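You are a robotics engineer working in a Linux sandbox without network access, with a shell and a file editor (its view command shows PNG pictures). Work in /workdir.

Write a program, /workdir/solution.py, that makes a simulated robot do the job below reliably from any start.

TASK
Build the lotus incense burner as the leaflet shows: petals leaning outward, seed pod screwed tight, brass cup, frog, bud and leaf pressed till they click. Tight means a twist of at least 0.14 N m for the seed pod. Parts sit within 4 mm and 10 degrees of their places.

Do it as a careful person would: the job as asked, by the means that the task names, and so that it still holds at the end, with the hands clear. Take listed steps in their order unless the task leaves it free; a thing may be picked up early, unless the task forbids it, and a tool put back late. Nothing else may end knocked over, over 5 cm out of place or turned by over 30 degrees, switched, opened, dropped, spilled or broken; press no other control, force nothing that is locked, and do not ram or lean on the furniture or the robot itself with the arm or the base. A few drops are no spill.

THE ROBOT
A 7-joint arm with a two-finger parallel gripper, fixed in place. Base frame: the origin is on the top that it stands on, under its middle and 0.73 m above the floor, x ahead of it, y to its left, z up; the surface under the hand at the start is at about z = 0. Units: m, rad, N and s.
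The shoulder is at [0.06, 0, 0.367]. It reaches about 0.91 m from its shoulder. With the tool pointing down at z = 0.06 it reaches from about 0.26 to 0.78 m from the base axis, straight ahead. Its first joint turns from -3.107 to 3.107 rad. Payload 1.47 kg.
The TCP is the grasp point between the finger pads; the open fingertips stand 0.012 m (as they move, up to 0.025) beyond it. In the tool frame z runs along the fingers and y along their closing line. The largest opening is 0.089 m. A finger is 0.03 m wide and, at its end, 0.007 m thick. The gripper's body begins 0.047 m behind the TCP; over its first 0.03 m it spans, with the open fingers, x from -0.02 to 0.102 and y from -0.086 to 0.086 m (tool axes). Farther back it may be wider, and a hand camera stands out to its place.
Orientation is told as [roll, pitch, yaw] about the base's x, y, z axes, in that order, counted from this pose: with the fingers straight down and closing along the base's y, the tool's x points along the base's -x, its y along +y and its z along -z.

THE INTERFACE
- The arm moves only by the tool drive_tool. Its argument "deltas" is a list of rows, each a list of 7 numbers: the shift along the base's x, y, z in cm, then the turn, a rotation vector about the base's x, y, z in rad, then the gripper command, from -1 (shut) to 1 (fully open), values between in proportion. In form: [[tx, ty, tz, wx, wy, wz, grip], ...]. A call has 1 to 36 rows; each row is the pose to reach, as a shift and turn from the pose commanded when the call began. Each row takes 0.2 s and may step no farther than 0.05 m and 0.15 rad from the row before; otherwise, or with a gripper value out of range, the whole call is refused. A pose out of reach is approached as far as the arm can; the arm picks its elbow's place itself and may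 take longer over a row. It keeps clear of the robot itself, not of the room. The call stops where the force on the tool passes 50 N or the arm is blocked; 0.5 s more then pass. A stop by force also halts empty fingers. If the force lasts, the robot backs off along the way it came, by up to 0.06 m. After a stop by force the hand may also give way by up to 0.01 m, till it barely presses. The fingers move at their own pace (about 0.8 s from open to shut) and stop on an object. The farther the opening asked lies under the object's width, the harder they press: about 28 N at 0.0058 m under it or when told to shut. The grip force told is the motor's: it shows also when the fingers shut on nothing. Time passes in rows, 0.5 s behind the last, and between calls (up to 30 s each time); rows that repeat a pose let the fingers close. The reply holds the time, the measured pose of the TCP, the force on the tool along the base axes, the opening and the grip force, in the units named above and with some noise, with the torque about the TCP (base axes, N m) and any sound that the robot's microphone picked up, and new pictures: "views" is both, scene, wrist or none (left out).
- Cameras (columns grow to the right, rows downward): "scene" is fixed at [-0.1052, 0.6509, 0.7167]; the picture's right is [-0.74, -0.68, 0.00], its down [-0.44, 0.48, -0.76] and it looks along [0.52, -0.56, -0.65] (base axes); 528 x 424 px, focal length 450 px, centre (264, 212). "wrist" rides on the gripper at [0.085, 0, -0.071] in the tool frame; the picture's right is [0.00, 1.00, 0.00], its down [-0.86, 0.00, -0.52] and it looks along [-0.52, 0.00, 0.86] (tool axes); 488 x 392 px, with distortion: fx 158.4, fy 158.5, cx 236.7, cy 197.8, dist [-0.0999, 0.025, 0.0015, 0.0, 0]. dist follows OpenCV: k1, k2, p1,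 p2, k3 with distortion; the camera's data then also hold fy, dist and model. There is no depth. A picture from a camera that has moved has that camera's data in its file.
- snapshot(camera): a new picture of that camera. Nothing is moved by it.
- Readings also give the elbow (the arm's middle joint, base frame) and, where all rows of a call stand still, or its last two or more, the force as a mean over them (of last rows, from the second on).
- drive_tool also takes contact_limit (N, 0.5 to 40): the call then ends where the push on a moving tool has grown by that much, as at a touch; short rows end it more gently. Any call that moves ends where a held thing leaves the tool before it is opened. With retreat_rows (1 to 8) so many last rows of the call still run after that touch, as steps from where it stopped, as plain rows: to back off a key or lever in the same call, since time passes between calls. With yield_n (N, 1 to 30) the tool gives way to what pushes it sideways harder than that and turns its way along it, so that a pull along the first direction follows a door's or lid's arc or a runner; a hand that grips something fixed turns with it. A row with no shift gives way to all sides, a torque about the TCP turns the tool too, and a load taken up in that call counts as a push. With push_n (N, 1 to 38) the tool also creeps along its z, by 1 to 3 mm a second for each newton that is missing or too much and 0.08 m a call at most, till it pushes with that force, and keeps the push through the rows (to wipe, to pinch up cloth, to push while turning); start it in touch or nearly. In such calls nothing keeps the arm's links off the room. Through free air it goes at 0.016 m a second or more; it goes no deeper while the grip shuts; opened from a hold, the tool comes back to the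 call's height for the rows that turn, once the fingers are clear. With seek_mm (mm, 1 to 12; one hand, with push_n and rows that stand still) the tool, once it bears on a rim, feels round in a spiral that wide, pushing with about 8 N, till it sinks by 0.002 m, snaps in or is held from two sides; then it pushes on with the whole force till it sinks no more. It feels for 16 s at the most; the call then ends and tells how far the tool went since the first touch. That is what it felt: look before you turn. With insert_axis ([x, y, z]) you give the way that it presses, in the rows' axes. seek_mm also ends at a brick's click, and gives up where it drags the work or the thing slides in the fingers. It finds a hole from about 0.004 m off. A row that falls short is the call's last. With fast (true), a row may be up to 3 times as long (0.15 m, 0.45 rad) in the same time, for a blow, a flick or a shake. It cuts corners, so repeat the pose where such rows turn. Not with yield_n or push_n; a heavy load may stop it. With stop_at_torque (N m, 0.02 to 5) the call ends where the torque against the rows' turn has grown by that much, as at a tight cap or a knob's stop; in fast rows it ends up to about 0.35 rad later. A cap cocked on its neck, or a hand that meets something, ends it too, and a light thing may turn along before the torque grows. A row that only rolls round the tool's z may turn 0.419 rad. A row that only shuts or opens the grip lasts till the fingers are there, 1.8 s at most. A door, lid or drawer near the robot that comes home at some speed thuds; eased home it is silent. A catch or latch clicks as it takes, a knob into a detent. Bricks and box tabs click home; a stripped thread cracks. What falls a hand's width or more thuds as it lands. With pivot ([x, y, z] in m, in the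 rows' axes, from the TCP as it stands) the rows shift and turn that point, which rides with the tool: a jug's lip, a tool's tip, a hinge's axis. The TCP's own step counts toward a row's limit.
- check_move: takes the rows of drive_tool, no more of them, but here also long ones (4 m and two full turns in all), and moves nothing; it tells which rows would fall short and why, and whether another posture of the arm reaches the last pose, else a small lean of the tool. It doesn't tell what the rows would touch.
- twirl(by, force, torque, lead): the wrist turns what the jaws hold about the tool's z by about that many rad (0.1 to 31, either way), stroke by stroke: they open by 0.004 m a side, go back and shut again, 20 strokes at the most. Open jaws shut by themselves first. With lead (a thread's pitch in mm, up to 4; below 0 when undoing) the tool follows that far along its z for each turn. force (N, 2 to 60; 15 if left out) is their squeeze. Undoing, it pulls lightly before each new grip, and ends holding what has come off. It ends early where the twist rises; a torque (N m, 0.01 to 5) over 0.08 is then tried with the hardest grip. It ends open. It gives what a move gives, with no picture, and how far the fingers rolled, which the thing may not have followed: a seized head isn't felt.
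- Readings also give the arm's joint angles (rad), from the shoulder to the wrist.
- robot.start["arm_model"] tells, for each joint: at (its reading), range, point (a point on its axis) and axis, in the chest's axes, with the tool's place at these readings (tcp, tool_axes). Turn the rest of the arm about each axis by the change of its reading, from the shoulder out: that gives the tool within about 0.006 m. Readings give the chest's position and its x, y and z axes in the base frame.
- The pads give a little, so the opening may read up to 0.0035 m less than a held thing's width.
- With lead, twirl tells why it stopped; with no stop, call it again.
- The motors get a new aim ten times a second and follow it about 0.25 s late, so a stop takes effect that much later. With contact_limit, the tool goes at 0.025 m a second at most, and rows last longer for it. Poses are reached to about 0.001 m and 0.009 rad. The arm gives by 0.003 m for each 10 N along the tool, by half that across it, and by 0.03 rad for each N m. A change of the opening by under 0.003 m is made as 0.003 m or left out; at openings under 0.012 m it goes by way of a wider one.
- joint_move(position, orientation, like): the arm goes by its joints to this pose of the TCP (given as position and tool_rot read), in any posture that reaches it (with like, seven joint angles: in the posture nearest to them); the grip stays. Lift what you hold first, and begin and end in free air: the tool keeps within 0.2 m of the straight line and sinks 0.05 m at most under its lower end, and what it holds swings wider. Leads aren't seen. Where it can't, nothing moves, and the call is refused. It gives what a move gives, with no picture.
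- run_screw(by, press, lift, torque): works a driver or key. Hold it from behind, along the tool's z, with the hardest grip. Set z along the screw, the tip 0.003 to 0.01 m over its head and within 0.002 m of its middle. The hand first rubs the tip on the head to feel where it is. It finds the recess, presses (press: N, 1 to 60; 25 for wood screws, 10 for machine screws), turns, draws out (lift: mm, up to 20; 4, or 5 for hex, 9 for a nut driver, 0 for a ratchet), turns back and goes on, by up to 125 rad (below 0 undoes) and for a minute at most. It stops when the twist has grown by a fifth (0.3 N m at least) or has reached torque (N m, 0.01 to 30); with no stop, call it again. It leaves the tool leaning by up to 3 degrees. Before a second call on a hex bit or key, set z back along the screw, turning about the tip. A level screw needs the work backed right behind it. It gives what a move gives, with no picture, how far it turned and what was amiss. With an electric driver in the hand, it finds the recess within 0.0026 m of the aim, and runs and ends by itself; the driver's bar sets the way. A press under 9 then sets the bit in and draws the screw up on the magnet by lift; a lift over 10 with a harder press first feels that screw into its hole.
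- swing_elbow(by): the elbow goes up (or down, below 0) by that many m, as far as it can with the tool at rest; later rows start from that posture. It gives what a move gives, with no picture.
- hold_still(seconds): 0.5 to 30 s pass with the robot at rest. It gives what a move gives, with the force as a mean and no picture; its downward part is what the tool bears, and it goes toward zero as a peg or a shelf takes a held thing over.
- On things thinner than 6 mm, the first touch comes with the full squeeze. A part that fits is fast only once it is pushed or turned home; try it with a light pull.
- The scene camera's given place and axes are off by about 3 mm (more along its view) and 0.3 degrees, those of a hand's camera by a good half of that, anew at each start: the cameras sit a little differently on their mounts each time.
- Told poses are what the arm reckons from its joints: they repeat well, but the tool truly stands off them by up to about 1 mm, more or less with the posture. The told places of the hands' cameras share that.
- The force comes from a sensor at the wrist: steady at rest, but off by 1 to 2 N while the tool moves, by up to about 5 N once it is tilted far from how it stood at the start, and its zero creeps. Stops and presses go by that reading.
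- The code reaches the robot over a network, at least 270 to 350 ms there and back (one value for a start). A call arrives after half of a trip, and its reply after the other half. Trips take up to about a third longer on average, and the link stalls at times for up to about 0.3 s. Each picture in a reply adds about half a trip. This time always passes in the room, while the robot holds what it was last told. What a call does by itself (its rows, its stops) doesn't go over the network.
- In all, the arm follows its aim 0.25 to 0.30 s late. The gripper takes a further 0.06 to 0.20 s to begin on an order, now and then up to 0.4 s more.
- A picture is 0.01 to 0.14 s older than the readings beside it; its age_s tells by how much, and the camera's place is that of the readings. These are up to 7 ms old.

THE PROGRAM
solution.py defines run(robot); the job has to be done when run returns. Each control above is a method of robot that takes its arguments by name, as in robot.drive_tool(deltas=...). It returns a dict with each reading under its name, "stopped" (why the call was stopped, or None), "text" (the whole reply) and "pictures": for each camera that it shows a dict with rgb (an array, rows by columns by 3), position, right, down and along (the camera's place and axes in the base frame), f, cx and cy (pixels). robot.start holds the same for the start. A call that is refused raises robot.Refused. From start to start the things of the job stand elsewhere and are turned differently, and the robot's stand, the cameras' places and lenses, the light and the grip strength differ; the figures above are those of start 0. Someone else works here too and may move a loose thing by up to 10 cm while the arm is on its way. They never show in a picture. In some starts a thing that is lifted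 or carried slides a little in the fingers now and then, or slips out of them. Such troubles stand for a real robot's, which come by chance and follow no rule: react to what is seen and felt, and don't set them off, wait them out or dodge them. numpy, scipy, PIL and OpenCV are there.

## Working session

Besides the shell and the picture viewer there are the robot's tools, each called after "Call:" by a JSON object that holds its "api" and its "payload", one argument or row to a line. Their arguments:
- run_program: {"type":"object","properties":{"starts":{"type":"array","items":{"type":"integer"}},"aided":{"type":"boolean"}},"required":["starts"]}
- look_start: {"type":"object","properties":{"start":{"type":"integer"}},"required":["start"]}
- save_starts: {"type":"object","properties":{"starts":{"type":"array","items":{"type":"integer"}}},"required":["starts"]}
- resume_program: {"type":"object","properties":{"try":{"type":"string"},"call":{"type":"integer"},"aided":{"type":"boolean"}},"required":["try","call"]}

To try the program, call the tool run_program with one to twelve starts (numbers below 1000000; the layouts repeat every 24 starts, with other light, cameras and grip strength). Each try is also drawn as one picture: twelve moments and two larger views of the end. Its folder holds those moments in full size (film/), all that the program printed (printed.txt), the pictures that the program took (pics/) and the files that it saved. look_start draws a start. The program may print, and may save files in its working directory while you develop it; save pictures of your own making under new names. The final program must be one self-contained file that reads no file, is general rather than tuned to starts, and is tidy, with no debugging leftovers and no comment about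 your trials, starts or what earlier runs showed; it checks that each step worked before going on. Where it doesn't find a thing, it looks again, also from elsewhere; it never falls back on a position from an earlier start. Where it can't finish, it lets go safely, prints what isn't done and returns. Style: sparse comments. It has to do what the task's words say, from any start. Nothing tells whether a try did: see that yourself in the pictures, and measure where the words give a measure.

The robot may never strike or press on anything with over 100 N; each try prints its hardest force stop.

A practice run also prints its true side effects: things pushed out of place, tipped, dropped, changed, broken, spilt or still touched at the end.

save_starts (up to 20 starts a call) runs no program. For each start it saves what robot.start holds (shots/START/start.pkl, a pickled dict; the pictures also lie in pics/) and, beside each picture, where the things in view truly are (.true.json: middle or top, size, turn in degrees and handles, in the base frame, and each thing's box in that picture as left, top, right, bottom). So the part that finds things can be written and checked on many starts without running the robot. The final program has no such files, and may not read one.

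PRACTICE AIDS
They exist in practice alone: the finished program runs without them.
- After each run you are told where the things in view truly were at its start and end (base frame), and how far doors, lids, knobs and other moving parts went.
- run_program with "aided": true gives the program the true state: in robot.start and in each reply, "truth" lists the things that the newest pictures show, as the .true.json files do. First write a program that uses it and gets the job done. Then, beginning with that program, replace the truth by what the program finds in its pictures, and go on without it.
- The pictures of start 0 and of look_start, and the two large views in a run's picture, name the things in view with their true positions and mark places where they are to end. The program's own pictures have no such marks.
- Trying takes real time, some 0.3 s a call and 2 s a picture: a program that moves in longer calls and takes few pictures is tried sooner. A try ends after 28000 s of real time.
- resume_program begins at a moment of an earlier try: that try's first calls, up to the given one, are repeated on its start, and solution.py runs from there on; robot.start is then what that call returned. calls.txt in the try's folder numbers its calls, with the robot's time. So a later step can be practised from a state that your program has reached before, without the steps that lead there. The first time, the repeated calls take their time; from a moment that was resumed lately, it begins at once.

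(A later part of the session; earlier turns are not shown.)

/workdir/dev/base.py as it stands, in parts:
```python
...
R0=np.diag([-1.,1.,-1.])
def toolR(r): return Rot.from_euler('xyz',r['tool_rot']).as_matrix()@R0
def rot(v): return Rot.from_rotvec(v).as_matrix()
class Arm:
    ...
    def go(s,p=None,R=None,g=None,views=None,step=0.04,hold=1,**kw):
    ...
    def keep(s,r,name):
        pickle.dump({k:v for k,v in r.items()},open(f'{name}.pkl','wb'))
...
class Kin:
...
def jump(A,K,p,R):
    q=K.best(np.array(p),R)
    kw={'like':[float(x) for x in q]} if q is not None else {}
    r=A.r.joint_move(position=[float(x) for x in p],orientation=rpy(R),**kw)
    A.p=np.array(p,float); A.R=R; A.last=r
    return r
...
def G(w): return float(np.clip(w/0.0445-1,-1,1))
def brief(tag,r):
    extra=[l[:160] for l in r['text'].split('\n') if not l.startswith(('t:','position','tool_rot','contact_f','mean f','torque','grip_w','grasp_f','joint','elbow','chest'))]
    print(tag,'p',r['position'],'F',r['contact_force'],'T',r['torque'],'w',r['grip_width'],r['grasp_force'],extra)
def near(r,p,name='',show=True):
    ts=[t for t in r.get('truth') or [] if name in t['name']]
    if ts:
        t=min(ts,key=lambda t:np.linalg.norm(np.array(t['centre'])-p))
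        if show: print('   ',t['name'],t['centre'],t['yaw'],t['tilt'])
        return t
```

Call:
{"api": "run_program", "payload": {
  "starts": [10]
}}

```text
start 10: the program ran to its end; ended at 80 s after 46 calls; force stops 0; side effects: none; picture: runs/010_start10/film.png
truly, at the start (base frame, m): lotus leaf dish middle [0.34, 0.184, 0.028], turned -85.0 degrees; small pink petal middle [0.31, -0.254, 0.005], turned -144.0 degrees; small pink petal middle [0.238, -0.085, 0.039], turned 0.0 degrees; small pink petal middle [0.169, -0.19, 0.005], turned -118.0 degrees; small pink petal middle [0.491, -0.043, 0.005], turned 136.0 degrees; small pink petal middle [0.551, -0.143, 0.005], turned 71.0 degrees; large white petal middle [0.246, 0.519, 0.037], turned 0.0 degrees; large white petal middle [0.032, 0.463, 0.006], turned 86.0 degrees; large white petal middle [0.065, 0.345, 0.006], turned -24.0 degrees; large white petal middle [0.321, 0.482, 0.037], turned 0.0 degrees; large white petal middle [0.321, 0.408, 0.037], turned 0.0 degrees; incense cone middle [0.495, -0.142, 0.017], turned 17.0 degrees; seed pod middle [0.378, -0.025, 0.041], turned 90.0 degrees; brass incense cup middle [0.458, -0.05, 0.01], turned 80.0 degrees; lotus bud middle [0.378, -0.138, 0.066], turned -90.0 degrees; lotus leaf middle [0.475, 0.496, 0.015], turned -113.0 degrees
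truly, at the end (base frame, m): lotus leaf dish middle [0.34, 0.184, 0.028], turned -85.0 degrees; small pink petal middle [0.31, -0.254, 0.005], turned -144.0 degrees; small pink petal middle [0.238, -0.085, 0.039], turned 0.0 degrees; small pink petal middle [0.169, -0.19, 0.005], turned -118.0 degrees; large white petal middle [0.246, 0.519, 0.037], turned 0.0 degrees; large white petal middle [0.032, 0.463, 0.006], turned 86.0 degrees; large white petal middle [0.065, 0.345, 0.006], turned -24.0 degrees; large white petal middle [0.321, 0.482, 0.037], turned 0.0 degrees; large white petal middle [0.321, 0.408, 0.037], turned 0.0 degrees; seed pod middle [0.378, -0.025, 0.041], turned 90.0 degrees; lotus bud middle [0.378, -0.138, 0.066], turned -90.0 degrees; lotus leaf middle [0.475, 0.496, 0.015], turned -113.0 degrees; burner frog middle [0.383, 0.39, 0.036], turned -90.0 degrees; leaflet middle [0.59, 0.191, 0.133], turned -91.0 degrees; petal rack middle [0.303, -0.085, 0.01], turned -90.0 degrees; petal rack middle [0.303, 0.445, 0.01], turned -90.0 degrees
rot [-0.62  0.04  1.73] [-0.2, 0.1, -0.2] 32.0
x [0. 0. 0.] tcp [ 0.1  0.3 -0.2] cam [-0.27  0.64 -0.44] rot [-0.7  -0.15  1.75] [-0.1, 0.0, -0.1] 33.4
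y [0.  0.2 0. ] tcp [ 0.2  0.3 -0.2] cam [-0.16  0.65 -0.44] rot [-0.69 -0.12  1.56] [-0.1, 0.1, 0.0] 34.8
y [0.  0.4 0. ] tcp [ 0.2  0.2 -0.2] cam [-0.16  0.67 -0.44] rot [-0.67 -0.12  1.5 ] [-0.2, 0.0, -0.1] 36.2
y [0.  0.6 0. ] tcp [ 0.2  0.2 -0.2] cam [-0.16  0.67 -0.44] rot [-0.67 -0.12  1.5 ] [-0.1, -0.1, -0.1] 37.7
y [0.  0.8 0. ] tcp [ 0.2  0.2 -0.2] cam [-0.16  0.67 -0.44] rot [-0.67 -0.12  1.5 ] [-0.1, -0.1, -0.1] 39.1
y [0.  0.4 0. ] tcp [ 0.2  0.3 -0.2] cam [-0.16  0.65 -0.44] rot [-0.73 -0.1   1.56] [0.0, 0.0, -0.2] 40.5
y [0. 0. 0.] tcp [ 0.2  0.2 -0.2] cam [-0.16  0.67 -0.44] rot [-0.67 -0.12  1.5 ] [-0.1, 0.0, -0.1] 41.9
y [ 0. -1.  0.] tcp [-0.1 -1.1 -0.5] cam [-0.27 -0.63 -0.55] rot [-0.48 -0.22  1.68] [-0.1, 0.0, -0.1] 43.3
y [0. 0. 0.] tcp [-0.7 -0.2 -0.4] cam [-0.97  0.12 -0.65] rot [-0.55 -0.4   2.15] [-0.2, 0.0, -0.2] 44.7
dn [ 0.  0. -7.] tcp [-0.3  0.1 -6.4] cam [-0.48  0.15 -6.45] rot [-0.81 -0.08  1.6 ] [-0.2, 0.1, 0.0] 48.3
up [0. 0. 0.] tcp [-0.3  0.3  0.2] cam [-0.45  0.14  0.03] rot [-0.53 -0.61  1.83] [-0.2, 0.0, 0.0] 50.0
dn [ 0.  0. -7.] tcp [-0.4 -0.1 -6.7] cam [-0.67  0.04 -6.85] rot [-0.76 -0.17  1.82] [-0.1, 0.1, 0.2] 53.6
up [0. 0. 0.] tcp [0.1 0.1 0.2] cam [-0.17  0.35  0.06] rot [-0.48 -0.23  1.85] [-0.1, 0.0, -0.1] 55.2
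dn [ 0.  0. -7.] tcp [-0.4 -0.1 -6.9] cam [-0.69  0.34 -6.93] rot [-0.79  0.05  1.65] [-0.2, 0.1, 0.1] 58.8
up [0. 0. 0.] tcp [ 0.1  0.3 -0.1] cam [-0.46  0.77 -0.46] rot [-0.49 -0.48  1.74] [0.0, 0.0, -0.2] 60.4
dn [ 0.  0. -7.] tcp [ 0.1  0.2 -6.8] cam [-0.62  0.3  -7.11] rot [-0.98  0.45  2.  ] [-0.2, 0.1, 0.1] 62.4
up [0. 0. 0.] tcp [ 0.   0.3 -0.3] cam [-0.46  0.53 -0.35] rot [-0.85 -0.29  1.83] [-0.2, 0.2, -0.3] 64.0
dn [ 0.  0. -7.] tcp [ 0.3  0.3 -7. ] cam [ 0.01  0.74 -7.23] rot [-0.75  0.03  1.65] [-0.2, 0.0, 0.3] 66.1
up [0. 0. 0.] tcp [-0.2  0.2 -0.2] cam [-0.15  0.76 -0.35] rot [-0.57 -0.37  1.7 ] [-0.1, 0.0, 0.0] 67.7
back [0. 0. 0.] tcp [-0.2 -0.4 -0.3] cam [-0.34  0.06 -0.67] rot [-0.51 -0.65  1.71] [-0.2, 0.1, -0.1] 70.8
back [0. 0. 0.] tcp [ 0.  -0.2 -0.2] cam [-0.54  0.02 -0.52] rot [-0.09 -0.21  1.21] [0.0, 0.0, -0.2] 73.8
back [0. 0. 0.] tcp [0.2 0.  0.1] cam [-0.39  0.03 -0.03] rot [-0.84  0.05  1.74] [-0.4, 0.3, -0.2] 76.9
back [0. 0. 0.] tcp [-0.5 -0.2 -0.2] cam [-0.81 -0.12 -0.45] rot [-1.23  0.13  2.18] [0.0, 0.1, 0.2] 80.0
```

```bash
cd /workdir; cat $(ls -d runs/*/ | tail -1)printed.txt
```

```text
go [0. 0. 0.] tcp [-0.7  0.2 -0.3] cam [-1.11  0.49 -0.62] rot [-1.19  0.39  2.  ] [-0.1, -0.1, 0.0] 8.2
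still [0. 0. 0.] tcp [-0.6  0.  -0.1] cam [-0.95  0.25 -0.35] rot [-0.72 -0.29  1.6 ] [-0.2, 0.0, -0.1] 9.4
still [0. 0. 0.] tcp [-0.6 -0.1 -0.1] cam [-0.96  0.25 -0.45] rot [-0.83 -0.22  1.6 ] [-0.2, -0.1, 0.0] 11.2
still [0. 0. 0.] tcp [-0.6 -0.1 -0.1] cam [-0.96  0.26 -0.45] rot [-0.79 -0.22  1.58] [-0.1, -0.1, -0.1] 13.6
x [0.2 0.  0. ] tcp [ 0.4  0.6 -0.3] cam [-0.07  0.63 -0.46] rot [-0.82 -0.36  1.85] [-0.3, 0.1, -0.1] 15.0
x [0.4 0.  0. ] tcp [ 0.3  0.5 -0.4] cam [-0.18  0.53 -0.46] rot [-0.82 -0.32  1.86] [0.0, 0.0, -0.1] 16.4
x [0.6 0.  0. ] tcp [ 0.3  0.5 -0.4] cam [-0.18  0.53 -0.46] rot [-0.86 -0.29  1.86] [-0.3, 0.0, -0.1] 17.9
x [0.8 0.  0. ] tcp [ 0.9 -0.3 -0.4] cam [ 0.63 -0.21 -0.12] rot [-0.37 -0.01  1.35] [-0.2, 0.0, 0.0] 19.3
x [1. 0. 0.] tcp [ 0.9 -0.2 -0.4] cam [ 0.62 -0.12 -0.12] rot [-0.43 -0.01  1.54] [-0.2, -0.1, 0.0] 20.7
x [0.8 0.  0. ] tcp [ 0.9 -0.2 -0.4] cam [ 0.52 -0.12 -0.12] rot [-0.39 -0.04  1.54] [-0.2, 0.0, -0.1] 22.1
x [0.6 0.  0. ] tcp [ 0.9 -0.2 -0.4] cam [ 0.52 -0.12 -0.12] rot [-0.43 -0.01  1.54] [-0.2, 0.0, -0.1] 23.5
x [0.4 0.  0. ] tcp [ 0.9 -0.2 -0.4] cam [ 0.52 -0.12 -0.12] rot [-0.43 -0.01  1.54] [-0.3, 0.0, -0.1] 24.9
x [0.2 0.  0. ] tcp [ 0.1  0.5 -0.3] cam [-0.26  0.83 -0.57] rot [-0.84 -0.44  1.86] [-0.1, 0.0, 0.0] 26.3
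x [0. 0. 0.] tcp [ 0.2  0.4 -0.3] cam [-0.15  0.76 -0.56] rot [-0.74 -0.4   1.58] [-0.2, 0.1, -0.1] 27.8
x [-1.  0.  0.] tcp [-0.3  0.  -0.3] cam [-1.09  0.03 -0.45] rot [-1.03  0.04  1.73] [-0.2, 0.1, 0.0] 29.2
x [0. 0. 0.] tcp [-0.3  0.  -0.3] cam [-0.99  0.03 -0.45] rot [-1.07  0.07  1.73] [-0.3, 0.1, -0.1] 30.6
x [2. 0. 0.] tcp [ 1.6  0.  -0.4] cam [ 1.21  0.45 -0.43] rot [-0.62  0.04  1.73] [-0.2, 0.1, -0.2] 32.0
x [0. 0. 0.] tcp [ 0.1  0.3 -0.2] cam [-0.27  0.64 -0.44] rot [-0.7  -0.15  1.75] [-0.1, 0.0, -0.1] 33.4
y [0.  0.2 0. ] tcp [ 0.2  0.3 -0.2] cam [-0.16  0.65 -0.44] rot [-0.69 -0.12  1.56] [-0.1, 0.1, 0.0] 34.8
y [0.  0.4 0. ] tcp [ 0.2  0.2 -0.2] cam [-0.16  0.67 -0.44] rot [-0.67 -0.12  1.5 ] [-0.2, 0.0, -0.1] 36.2
y [0.  0.6 0. ] tcp [ 0.2  0.2 -0.2] cam [-0.16  0.67 -0.44] rot [-0.67 -0.12  1.5 ] [-0.1, -0.1, -0.1] 37.7
y [0.  0.8 0. ] tcp [ 0.2  0.2 -0.2] cam [-0.16  0.67 -0.44] rot [-0.67 -0.12  1.5 ] [-0.1, -0.1, -0.1] 39.1
y [0.  0.4 0. ] tcp [ 0.2  0.3 -0.2] cam [-0.16  0.65 -0.44] rot [-0.73 -0.1   1.56] [0.0, 0.0, -0.2] 40.5
y [0. 0. 0.] tcp [ 0.2  0.2 -0.2] cam [-0.16  0.67 -0.44] rot [-0.67 -0.12  1.5 ] [-0.1, 0.0, -0.1] 41.9
y [ 0. -1.  0.] tcp [-0.1 -1.1 -0.5] cam [-0.27 -0.63 -0.55] rot [-0.48 -0.22  1.68] [-0.1, 0.0, -0.1] 43.3
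y [0. 0. 0.] tcp [-0.7 -0.2 -0.4] cam [-0.97  0.12 -0.65] rot [-0.55 -0.4   2.15] [-0.2, 0.0, -0.2] 44.7
dn [ 0.  0. -7.] tcp [-0.3  0.1 -6.4] cam [-0.48  0.15 -6.45] rot [-0.81 -0.08  1.6 ] [-0.2, 0.1, 0.0] 48.3
up [0. 0. 0.] tcp [-0.3  0.3  0.2] cam [-0.45  0.14  0.03] rot [-0.53 -0.61  1.83] [-0.2, 0.0, 0.0] 50.0
dn [ 0.  0. -7.] tcp [-0.4 -0.1 -6.7] cam [-0.67  0.04 -6.85] rot [-0.76 -0.17  1.82] [-0.1, 0.1, 0.2] 53.6
up [0. 0. 0.] tcp [0.1 0.1 0.2] cam [-0.17  0.35  0.06] rot [-0.48 -0.23  1.85] [-0.1, 0.0, -0.1] 55.2
dn [ 0.  0. -7.] tcp [-0.4 -0.1 -6.9] cam [-0.69  0.34 -6.93] rot [-0.79  0.05  1.65] [-0.2, 0.1, 0.1] 58.8
up [0. 0. 0.] tcp [ 0.1  0.3 -0.1] cam [-0.46  0.77 -0.46] rot [-0.49 -0.48  1.74] [0.0, 0.0, -0.2] 60.4
dn [ 0.  0. -7.] tcp [ 0.1  0.2 -6.8] cam [-0.62  0.3  -7.11] rot [-0.98  0.45  2.  ] [-0.2, 0.1, 0.1] 62.4
up [0. 0. 0.] tcp [ 0.   0.3 -0.3] cam [-0.46  0.53 -0.35] rot [-0.85 -0.29  1.83] [-0.2, 0.2, -0.3] 64.0
dn [ 0.  0. -7.] tcp [ 0.3  0.3 -7. ] cam [ 0.01  0.74 -7.23] rot [-0.75  0.03  1.65] [-0.2, 0.0, 0.3] 66.1
up [0. 0. 0.] tcp [-0.2  0.2 -0.2] cam [-0.15  0.76 -0.35] rot [-0.57 -0.37  1.7 ] [-0.1, 0.0, 0.0] 67.7
back [0. 0. 0.] tcp [-0.2 -0.4 -0.3] cam [-0.34  0.06 -0.67] rot [-0.51 -0.65  1.71] [-0.2, 0.1, -0.1] 70.8
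back [0. 0. 0.] tcp [ 0.  -0.2 -0.2] cam [-0.54  0.02 -0.52] rot [-0.09 -0.21  1.21] [0.0, 0.0, -0.2] 73.8
back [0. 0. 0.] tcp [0.2 0.  0.1] cam [-0.39  0.03 -0.03] rot [-0.84  0.05  1.74] [-0.4, 0.3, -0.2] 76.9
back [0. 0. 0.] tcp [-0.5 -0.2 -0.2] cam [-0.81 -0.12 -0.45] rot [-1.23  0.13  2.18] [0.0, 0.1, 0.2] 80.0
```

```bash
cd /workdir
cat dev/base.py > solution.py; cat >> solution.py <<'EOF'
def run(robot):
    A=Arm(robot); K=Kin(robot.start)
    A.go(A.p+[0,0,0.05])
    D=np.array([0.33915,0.1838,0]); RD=rot([0,0,np.radians(4.4)])
    def sync(r): A.p=np.array(r['position']); A.R=toolR(r)
    def pick(name,c,z,w,yaw):
        R=rot([0,0,yaw])@R0; c=np.array([c[0],c[1],z])
        jump(A,K,[c[0],c[1],0.22],R)
        for k in range(2):
            r=A.go([c[0],c[1],z+0.05],g=G(w),views='both'); t=near(r,c,name)
            if t: c[:2]=np.array(t['centre'][:2])+[-0.0006,0]
        A.go(c+[0,0,0.05]); r=A.go(c,step=0.005,views='wrist'); near(r,c,name)
        r=A.go(g=-1,hold=3); brief('shut '+name,r)
        r=A.go(c+[0,0,0.03],step=0.005,views='wrist'); brief('lift',r); A.keep(r,'h_'+name); near(r,c,name)
        A.go([c[0],c[1],0.22])
    def place(name,c,z0,z1,yaw,lim=4):
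        R=rot([0,0,yaw])@R0
        jump(A,K,[c[0],c[1],0.22],R)
        A.go([c[0],c[1],z0+0.02]); r=A.go([c[0],c[1],z0],step=0.004,views='both'); A.keep(r,'o_'+name); brief('over',r); near(r,A.p,name)
        r=A.go([c[0],c[1],z1],step=0.001,contact_limit=lim,views='both'); brief('touch',r); near(r,A.p,name)
    def press(name,n,d=0.001):
        for k in range(n):
            r=A.go(A.p-[0,0,d],hold=2); brief('  push',r)
            if r['contact_force'][2]>36: break
        r=A.go(views='both'); near(r,A.p,name)
    def leave(name,w):
        r=A.go(g=G(w),hold=3); r=A.go(A.p+[0,0,0.04],step=0.01,views='both'); near(r,A.p,name); A.keep(r,'d_'+name); A.go([A.p[0],A.p[1],0.22])
    pick('pod',(0.378,-0.025),0.071,0.055,np.pi)
    place('pod',D,0.071+0.039,0.071+0.02,np.pi)
    for k in range(3):
        r=robot.twirl(by=12.0,force=20,torque=0.18,lead=3.0); brief('twirl',r); print(r['t']); sync(r); A.g=G(r['grip_width'])
        r2=robot.snapshot(camera='wrist'); near(r2,A.p,'pod'); near(r2,A.p,'dish')
        if 'twist' in r['text']: break
    print(r['text'])
    leave('pod',0.055)
    pick('cup',(0.458,-0.05),0.0255+0.011,0.03,np.pi*1.25)
    place('cup',D,0.0365+0.086,0.0365+0.07,np.pi)
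    press('cup',10); leave('cup',0.03)
    pick('frog',(0.383,0.39),0.025+0.023,0.05,np.pi)
    place('frog',D+RD@[-0.088,0,0],0.048+0.004,0.048-0.012,np.pi+0.08)
    press('frog',10); leave('frog',0.05)
    pick('bud',(0.378,-0.138),0.0255+0.088,0.04,np.pi)
    place('bud',D+RD@[0.076,-0.055,0],0.1135+0.027,0.1135+0.005,np.pi)
    press('bud',12); leave('bud',0.04)
    pick('cone',(0.495,-0.142),0.0255+0.013,0.03,np.pi*1.5)
    place('cone',D,0.0385+0.098,0.0385+0.07,np.pi*1.5,2)
    leave('cone',0.03)
EOF
```

```text
(no output)
```

Call:
{"api": "run_program", "payload": {
  "starts": [10],
  "aided": true
}}

```text
start 10: the program ran to its end; ended at 306 s after 115 calls; force stops 0; side effects: none; picture: runs/011_start10/film.png
truly, at the start (base frame, m): lotus leaf dish middle [0.34, 0.184, 0.028], turned -85.0 degrees; small pink petal middle [0.31, -0.254, 0.005], turned -144.0 degrees; small pink petal middle [0.238, -0.085, 0.039], turned 0.0 degrees; small pink petal middle [0.169, -0.19, 0.005], turned -118.0 degrees; small pink petal middle [0.491, -0.043, 0.005], turned 136.0 degrees; small pink petal middle [0.551, -0.143, 0.005], turned 71.0 degrees; large white petal middle [0.246, 0.519, 0.037], turned 0.0 degrees; large white petal middle [0.032, 0.463, 0.006], turned 86.0 degrees; large white petal middle [0.065, 0.345, 0.006], turned -24.0 degrees; large white petal middle [0.321, 0.482, 0.037], turned 0.0 degrees; large white petal middle [0.321, 0.408, 0.037], turned 0.0 degrees; incense cone middle [0.495, -0.142, 0.017], turned 17.0 degrees; seed pod middle [0.378, -0.025, 0.041], turned 90.0 degrees; brass incense cup middle [0.458, -0.05, 0.01], turned 80.0 degrees; lotus bud middle [0.378, -0.138, 0.066], turned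 -90.0 degrees; lotus leaf middle [0.475, 0.496, 0.015], turned -113.0 degrees
truly, at the end (base frame, m): lotus leaf dish middle [0.338, 0.183, 0.028], turned -86.0 degrees; small pink petal middle [0.31, -0.254, 0.005], turned -144.0 degrees; small pink petal middle [0.238, -0.085, 0.039], turned 0.0 degrees; small pink petal middle [0.169, -0.19, 0.005], turned -118.0 degrees; small pink petal middle [0.491, -0.043, 0.005], turned 136.0 degrees; small pink petal middle [0.551, -0.143, 0.005], turned 71.0 degrees; large white petal middle [0.246, 0.519, 0.037], turned 0.0 degrees; large white petal middle [0.032, 0.463, 0.006], turned 86.0 degrees; large white petal middle [0.065, 0.345, 0.006], turned -24.0 degrees; large white petal middle [0.321, 0.482, 0.037], turned 0.0 degrees; large white petal middle [0.321, 0.408, 0.037], turned 0.0 degrees; incense cone middle [0.335, 0.183, 0.107], turned 15.0 degrees; seed pod middle [0.338, 0.183, 0.062], turned 99.0 degrees; brass incense cup middle [0.338, 0.183, 0.087], turned 44.0 degrees; lotus bud middle [0.418, 0.109, 0.024], turned -155.0 degrees; lotus leaf middle [0.475, 0.496, 0.015], turned -113.0 degrees
ies on the row's line, as far along as the tool got"]
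    lotus bud [0.421, 0.136, 0.087] -90.0 2
  push p [0.4204, 0.1348, 0.1349] F [-0.9, 0.1, 2.4] T [-0.09, -0.03, 0.0] w 0.0256 27.8 []
  push p [0.4201, 0.1349, 0.1348] F [-0.3, -0.4, 4.1] T [-0.17, -0.09, 0.0] w 0.0256 28.3 []
  push p [0.4213, 0.1348, 0.135] F [-1.0, -0.7, 6.2] T [-0.15, -0.01, 0.01] w 0.0256 27.6 []
short 0.0043 chest axes: [[1.0, 0.0, 0.0001], [0.0, 1.0, 0.0], [-0.0001, 0.0, 1.0]]
  push p [0.4212, 0.1347, 0.1349] F [-0.5, -0.5, 7.8] T [-0.16, -0.06, 0.0] w 0.0256 28.4 []
  push p [0.4221, 0.1352, 0.1349] F [-0.9, -1.3, 9.9] T [-0.23, -0.03, 0.0] w 0.0256 28.1 []
  push p [0.4223, 0.135, 0.1349] F [-0.6, -0.5, 11.4] T [-0.17, -0.06, 0.0] w 0.0256 27.7 []
  push p [0.4223, 0.1353, 0.1349] F [-0.6, -1.5, 13.4] T [-0.23, -0.04, 0.0] w 0.0256 27.8 []
short 0.0046 chest axes: [[1.0, 0.0, 0.0002], [0.0, 1.0, 0.0001], [-0.0002, -0.0001, 1.0]]
  push p [0.4232, 0.1357, 0.1349] F [-0.6, -1.8, 15.3] T [-0.29, -0.04, 0.0] w 0.0256 27.8 []
  push p [0.4238, 0.1356, 0.1347] F [-0.6, -1.4, 17.1] T [-0.27, -0.04, 0.0] w 0.0256 27.8 []
  push p [0.4252, 0.1357, 0.1349] F [-0.1, -1.4, 18.7] T [-0.21, -0.04, 0.01] w 0.0256 28.3 []
  push p [0.4253, 0.1358, 0.1349] F [0.1, -1.3, 18.5] T [-0.22, -0.06, 0.0] w 0.0256 27.5 []
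short 0.0051 chest axes: [[1.0, 0.0, 0.0003], [0.0, 1.0, 0.0001], [-0.0003, -0.0001, 1.0]]
  push p [0.4264, 0.137, 0.1346] F [0.5, -1.0, 21.4] T [-0.19, -0.08, 0.01] w 0.0256 27.2 []
    lotus bud [0.425, 0.137, 0.087] -90.0 4
short 0.0133 chest axes: [[1.0, 0.0, 0.0], [0.0, 1.0, 0.0], [0.0, 0.0, 1.0]]
    lotus bud [0.418, 0.109, 0.024] -155.0 106
    incense cone [0.495, -0.142, 0.017] 17.0 0
    incense cone [0.495, -0.142, 0.017] 17.0 0
    incense cone [0.495, -0.142, 0.017] 17.0 0
shut cone p [0.4947, -0.1418, 0.039] F [-0.5, 0.2, 0.0] T [-0.04, -0.07, 0.0] w 0.0115 27.6 []
lift p [0.4949, -0.1419, 0.0682] F [-0.4, 0.2, -0.4] T [-0.04, -0.07, -0.01] w 0.0115 27.9 []
    incense cone [0.495, -0.143, 0.047] 17.0 2
over p [0.3399, 0.1842, 0.1366] F [-0.5, 0.2, -0.1] T [-0.03, -0.08, 0.01] w 0.0115 27.9 []
    incense cone [0.34, 0.183, 0.115] 17.0 2
touch p [0.3399, 0.1843, 0.1355] F [-0.3, 0.1, 0.1] T [-0.02, -0.05, 0.01] w 0.0115 28.1 ["stopped in row 4: the force on the tool changed by as much as was asked; the commanded pose now lies on the row's line, as far along as the tool got"]
    incense cone [0.34, 0.183, 0.114] 17.0 2
    incense cone [0.335, 0.183, 0.107] 15.0 18
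```

```bash
cd /workdir; sed -e 's/: the force on the tool changed.*//' $(ls -d runs/*/ | tail -1)printed.txt | cut -c1-330 | head -120
```

```text
    seed pod [0.378, -0.025, 0.041] 90.0 0
    seed pod [0.378, -0.025, 0.041] 90.0 0
    seed pod [0.378, -0.025, 0.041] 90.0 0
shut pod p [0.3773, -0.0248, 0.0712] F [-0.3, 0.0, 0.1] T [-0.03, -0.04, 0.01] w 0.0367 27.8 []
lift p [0.3778, -0.025, 0.1012] F [-0.2, -0.1, -0.7] T [0.01, -0.03, 0.0] w 0.0367 27.1 []
    seed pod [0.379, -0.025, 0.071] 90.0 0
over p [0.3392, 0.184, 0.1099] F [-0.1, 0.0, -0.5] T [0.01, -0.02, 0.0] w 0.0367 27.5 []
    seed pod [0.34, 0.184, 0.08] 90.0 0
touch p [0.3381, 0.1838, 0.0964] F [-3.0, -0.6, 0.0] T [-0.12, -0.01, 0.01] w 0.0367 27.4 ["stopped in row 14
    seed pod [0.339, 0.183, 0.066] 90.0 0
twirl p [0.3382, 0.1835, 0.0934] F [-0.1, 0.1, -0.1] T [-0.01, -0.01, 0.0] w 0.0552 0.1 ['fingers rolled: 12.008', 'strokes: 6']
81.1
    seed pod [0.339, 0.183, 0.064] 122.0 0
    lotus leaf dish [0.339, 0.183, 0.028] -85.0 0
twirl p [0.3383, 0.1839, 0.0917] F [-0.1, 0.1, 0.0] T [-0.02, -0.02, 0.0] w 0.0548 0.2 ['fingers rolled: 5.725', 'strokes: 4', 'stopped: the twist at the wrist rose to the torque asked for']
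112.8
    seed pod [0.338, 0.183, 0.062] 99.0 0
    lotus leaf dish [0.338, 0.183, 0.028] -86.0 0
t: 112.8
position: [0.3383, 0.1839, 0.0917]
tool_rot: [-0.01, 0.005, 1.208]
contact_force: [-0.1, 0.1, 0.0]
mean force: [-0.36, 0.32, 0.04]
torque: [-0.02, -0.02, 0.0]
grip_width: 0.0548
grasp_force: 0.2
joint angles: [1.363, 0.199, -0.682, 2.723, 0.408, 0.286, 2.231]
elbow: [0.112, 0.089, 0.6459]
chest position: [-0.0, 0.0001, 0.3671]
chest axes: [[1.0, 0.0, 0.0], [0.0, 1.0, 0.0], [0.0, 0.0, 1.0]]
fingers rolled: 5.725
strokes: 4
stopped: the twist at the wrist rose to the torque asked for
    seed pod [0.338, 0.183, 0.062] 99.0 0
    brass incense cup [0.458, -0.05, 0.01] 80.0 0
    brass incense cup [0.458, -0.05, 0.01] 80.0 0
    brass incense cup [0.458, -0.05, 0.01] 80.0 0
shut cup p [0.4566, -0.0498, 0.0367] F [0.0, 0.2, -0.2] T [-0.03, -0.02, 0.01] w 0.0181 27.9 []
lift p [0.4578, -0.0498, 0.0669] F [-0.3, 0.2, -0.6] T [-0.03, -0.04, 0.0] w 0.0181 27.6 []
    brass incense cup [0.458, -0.05, 0.04] 81.0 1
over p [0.3392, 0.1843, 0.1223] F [0.1, 0.2, -0.5] T [-0.03, 0.01, 0.0] w 0.0176 28.3 []
    brass incense cup [0.34, 0.184, 0.095] 40.0 1
touch p [0.3391, 0.1844, 0.1189] F [-0.6, 0.2, 0.1] T [-0.06, -0.05, 0.0] w 0.0176 28.0 ["stopped in row 6
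    brass incense cup [0.34, 0.184, 0.092] 40.0 1
  push p [0.3391, 0.1844, 0.1189] F [-1.4, -0.4, 2.7] T [-0.06, -0.04, 0.0] w 0.0176 27.7 []
  push p [0.3391, 0.1844, 0.1189] F [-2.4, -0.9, 5.5] T [-0.09, -0.02, 0.0] w 0.0176 27.9 []
  push p [0.3391, 0.1844, 0.1188] F [-3.3, -1.7, 8.3] T [-0.09, 0.01, -0.01] w 0.0176 28.0 []
  push p [0.3391, 0.1844, 0.1188] F [-4.4, -2.2, 10.9] T [-0.13, 0.0, -0.01] w 0.0176 27.8 []
short 0.0042 chest axes: [[1.0, 0.0, 0.0002], [0.0, 1.0, 0.0001], [-0.0002, -0.0001, 1.0]]
  push p [0.3392, 0.1838, 0.1181] F [-5.2, -3.3, 12.9] T [-0.13, 0.02, -0.01] w 0.0176 27.7 []
  push p [0.3389, 0.1836, 0.1177] F [-5.6, -2.9, 13.2] T [-0.12, 0.01, -0.01] w 0.0176 27.8 []
  push p [0.3377, 0.1832, 0.1131] F [-3.7, -1.5, 5.8] T [-0.09, 0.08, 0.0] w 0.0176 28.1 []
  push p [0.3377, 0.1832, 0.1131] F [-3.8, -1.9, 7.1] T [-0.11, 0.1, -0.01] w 0.0176 28.7 []
  push p [0.3378, 0.1833, 0.1131] F [-4.6, -2.5, 9.7] T [-0.14, 0.12, -0.01] w 0.0176 28.4 []
  push p [0.3381, 0.1834, 0.1128] F [-5.3, -3.1, 12.4] T [-0.14, 0.14, -0.01] w 0.0176 27.8 []
    brass incense cup [0.338, 0.183, 0.087] 44.0 2
short 0.0044 chest axes: [[1.0, 0.0, 0.0], [0.0, 1.0, 0.0], [0.0, 0.0, 1.0]]
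    brass incense cup [0.338, 0.183, 0.087] 44.0 0
shut frog p [0.3833, 0.3899, 0.0485] F [-0.3, 0.3, 0.2] T [-0.06, -0.05, 0.0] w 0.034 27.8 []
lift p [0.3829, 0.3901, 0.078] F [-0.3, 0.3, -0.5] T [-0.04, -0.06, 0.0] w 0.034 27.9 []
over p [0.2516, 0.1771, 0.0523] F [-0.3, 0.4, -0.7] T [-0.06, -0.05, 0.0] w 0.034 27.5 []
    burner frog [0.251, 0.177, 0.04] -85.0 0
touch p [0.2512, 0.177, 0.0399] F [-1.3, -0.1, -0.4] T [-0.07, -0.02, 0.0] w 0.034 28.1 ["stopped in row 15
    burner frog [0.251, 0.177, 0.028] -85.0 0
  push p [0.2512, 0.1769, 0.0399] F [-1.1, -0.3, 2.8] T [-0.08, 0.0, 0.0] w 0.034 28.2 []
  push p [0.2512, 0.1769, 0.0398] F [-1.7, -1.0, 6.0] T [-0.08, 0.01, 0.01] w 0.034 27.4 []
  push p [0.2512, 0.1769, 0.0398] F [-2.1, -1.5, 9.5] T [-0.09, 0.02, 0.0] w 0.034 28.1 []
  push p [0.2512, 0.1769, 0.0397] F [-2.7, -1.9, 12.6] T [-0.11, 0.03, 0.01] w 0.034 28.3 []
short 0.0047 chest axes: [[1.0, 0.0, 0.0001], [0.0, 1.0, 0.0001], [-0.0001, -0.0001, 1.0]]
  push p [0.2512, 0.1769, 0.0396] F [-3.2, -2.4, 15.9] T [-0.13, 0.04, 0.01] w 0.034 28.3 []
  push p [0.2507, 0.1767, 0.0387] F [-3.7, -3.0, 16.3] T [-0.11, 0.02, 0.0] w 0.034 27.8 ['heard: snap']
  push p [0.2507, 0.1767, 0.0387] F [-5.1, -3.6, 20.1] T [-0.11, 0.06, -0.03] w 0.034 28.1 []
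  push p [0.2508, 0.1767, 0.0387] F [-5.6, -4.1, 23.4] T [-0.16, 0.08, -0.02] w 0.034 28.4 []
  push p [0.2512, 0.1768, 0.0373] F [-5.0, -4.2, 22.5] T [-0.18, 0.08, -0.01] w 0.034 27.9 []
  push p [0.2513, 0.1769, 0.0371] F [-4.9, -4.0, 22.1] T [-0.2, 0.08, -0.01] w 0.034 27.8 []
    burner frog [0.251, 0.177, 0.027] -85.0 0
short 0.0046 chest axes: [[1.0, 0.0, 0.0], [0.0, 1.0, 0.0], [0.0, 0.0, 1.0]]
    burner frog [0.251, 0.177, 0.027] -85.0 0
    lotus bud [0.378, -0.138, 0.066] -90.0 3
    lotus bud [0.378, -0.138, 0.066] -90.0 3
    lotus bud [0.378, -0.138, 0.066] -90.0 3
shut bud p [0.3773, -0.1379, 0.114] F [-0.2, 0.3, -0.1] T [-0.06, -0.04, 0.01] w 0.0256 28.0 []
lift p [0.3772, -0.1376, 0.1443] F [-0.4, 0.3, -0.6] T [-0.05, -0.06, 0.0] w 0.0256 27.8 []
    lotus bud [0.378, -0.136, 0.096] -90.0 2
over p [0.4196, 0.1345, 0.1406] F [-0.1, 0.2, -0.5] T [-0.03, -0.02, 0.0] w 0.0256 28.2 []
    lotus bud [0.421, 0.136, 0.092] -90.0 2
touch p [0.42, 0.1347, 0.1348] F [-0.6, 0.3, 0.2] T [-0.06, -0.08, 0.0] w 0.0256 28.1 ["stopped in row 10
    lotus bud [0.421, 0.136, 0.087] -90.0 2
  push p [0.4204, 0.1348, 0.1349] F [-0.9, 0.1, 2.4] T [-0.09, -0.03, 0.0] w 0.0256 27.8 []
  push p [0.4201, 0.1349, 0.1348] F [-0.3, -0.4, 4.1] T [-0.17, -0.09, 0.0] w 0.0256 28.3 []
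  push p [0.4213, 0.1348, 0.135] F [-1.0, -0.7, 6.2] T [-0.15, -0.01, 0.01] w 0.0256 27.6 []
short 0.0043 chest axes: [[1.0, 0.0, 0.0001], [0.0, 1.0, 0.0], [-0.0001, 0.0, 1.0]]
  push p [0.4212, 0.1347, 0.1349] F [-0.5, -0.5, 7.8] T [-0.16, -0.06, 0.0] w 0.0256 28.4 []
  push p [0.4221, 0.1352, 0.1349] F [-0.9, -1.3, 9.9] T [-0.23, -0.03, 0.0] w 0.0256 28.1 []
  push p [0.4223, 0.135, 0.1349] F [-0.6, -0.5, 11.4] T [-0.17, -0.06, 0.0] w 0.0256 27.7 []
  push p [0.4223, 0.1353, 0.1349] F [-0.6, -1.5, 13.4] T [-0.23, -0.04, 0.0] w 0.0256 27.8 []
short 0.0046 chest axes: [[1.0, 0.0, 0.0002], [0.0, 1.0, 0.0001], [-0.0002, -0.0001, 1.0]]
  push p [0.4232, 0.1357, 0.1349] F [-0.6, -1.8, 15.3] T [-0.29, -0.04, 0.0] w 0.0256 27.8 []
  push p [0.4238, 0.1356, 0.1347] F [-0.6, -1.4, 17.1] T [-0.27, -0.04, 0.0] w 0.0256 27.8 []
  push p [0.4252, 0.1357, 0.1349] F [-0.1, -1.4, 18.7] T [-0.21, -0.04, 0.01] w 0.0256 28.3 []
  push p [0.4253, 0.1358, 0.1349] F [0.1, -1.3, 18.5] T [-0.22, -0.06, 0.0] w 0.0256 27.5 []
short 0.0051 chest axes: [[1.0, 0.0, 0.0003], [0.0, 1.0, 0.0001], [-0.0003, -0.0001, 1.0]]
  push p [0.4264, 0.137, 0.1346] F [0.5, -1.0, 21.4] T [-0.19, -0.08, 0.01] w 0.0256 27.2 []
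    lotus bud [0.425, 0.137, 0.087] -90.0 4
short 0.0133 chest axes: [[1.0, 0.0, 0.0], [0.0, 1.0, 0.0], [0.0, 0.0, 1.0]]
    lotus bud [0.418, 0.109, 0.024] -155.0 106
    incense cone [0.495, -0.142, 0.017] 17.0 0
    incense cone [0.495, -0.142, 0.017] 17.0 0
    incense cone [0.495, -0.142, 0.017] 17.0 0
shut cone p [0.4947, -0.1418, 0.039] F [-0.5, 0.2, 0.0] T [-0.04, -0.07, 0.0] w 0.0115 27.6 []
lift p [0.4949, -0.1419, 0.0682] F [-0.4, 0.2, -0.4] T [-0.04, -0.07, -0.01] w 0.0115 27.9 []
    incense cone [0.495, -0.143, 0.047] 17.0 2
over p [0.3399, 0.1842, 0.1366] F [-0.5, 0.2, -0.1] T [-0.03, -0.08, 0.01] w 0.0115 27.9 []
    incense cone [0.34, 0.183, 0.115] 17.0 2
touch p [0.3399, 0.1843, 0.1355] F [-0.3, 0.1, 0.1] T [-0.02, -0.05, 0.01] w 0.0115 28.1 ["stopped in row 4
    incense cone [0.34, 0.183, 0.114] 17.0 2
    incense cone [0.335, 0.183, 0.107] 15.0 18
```

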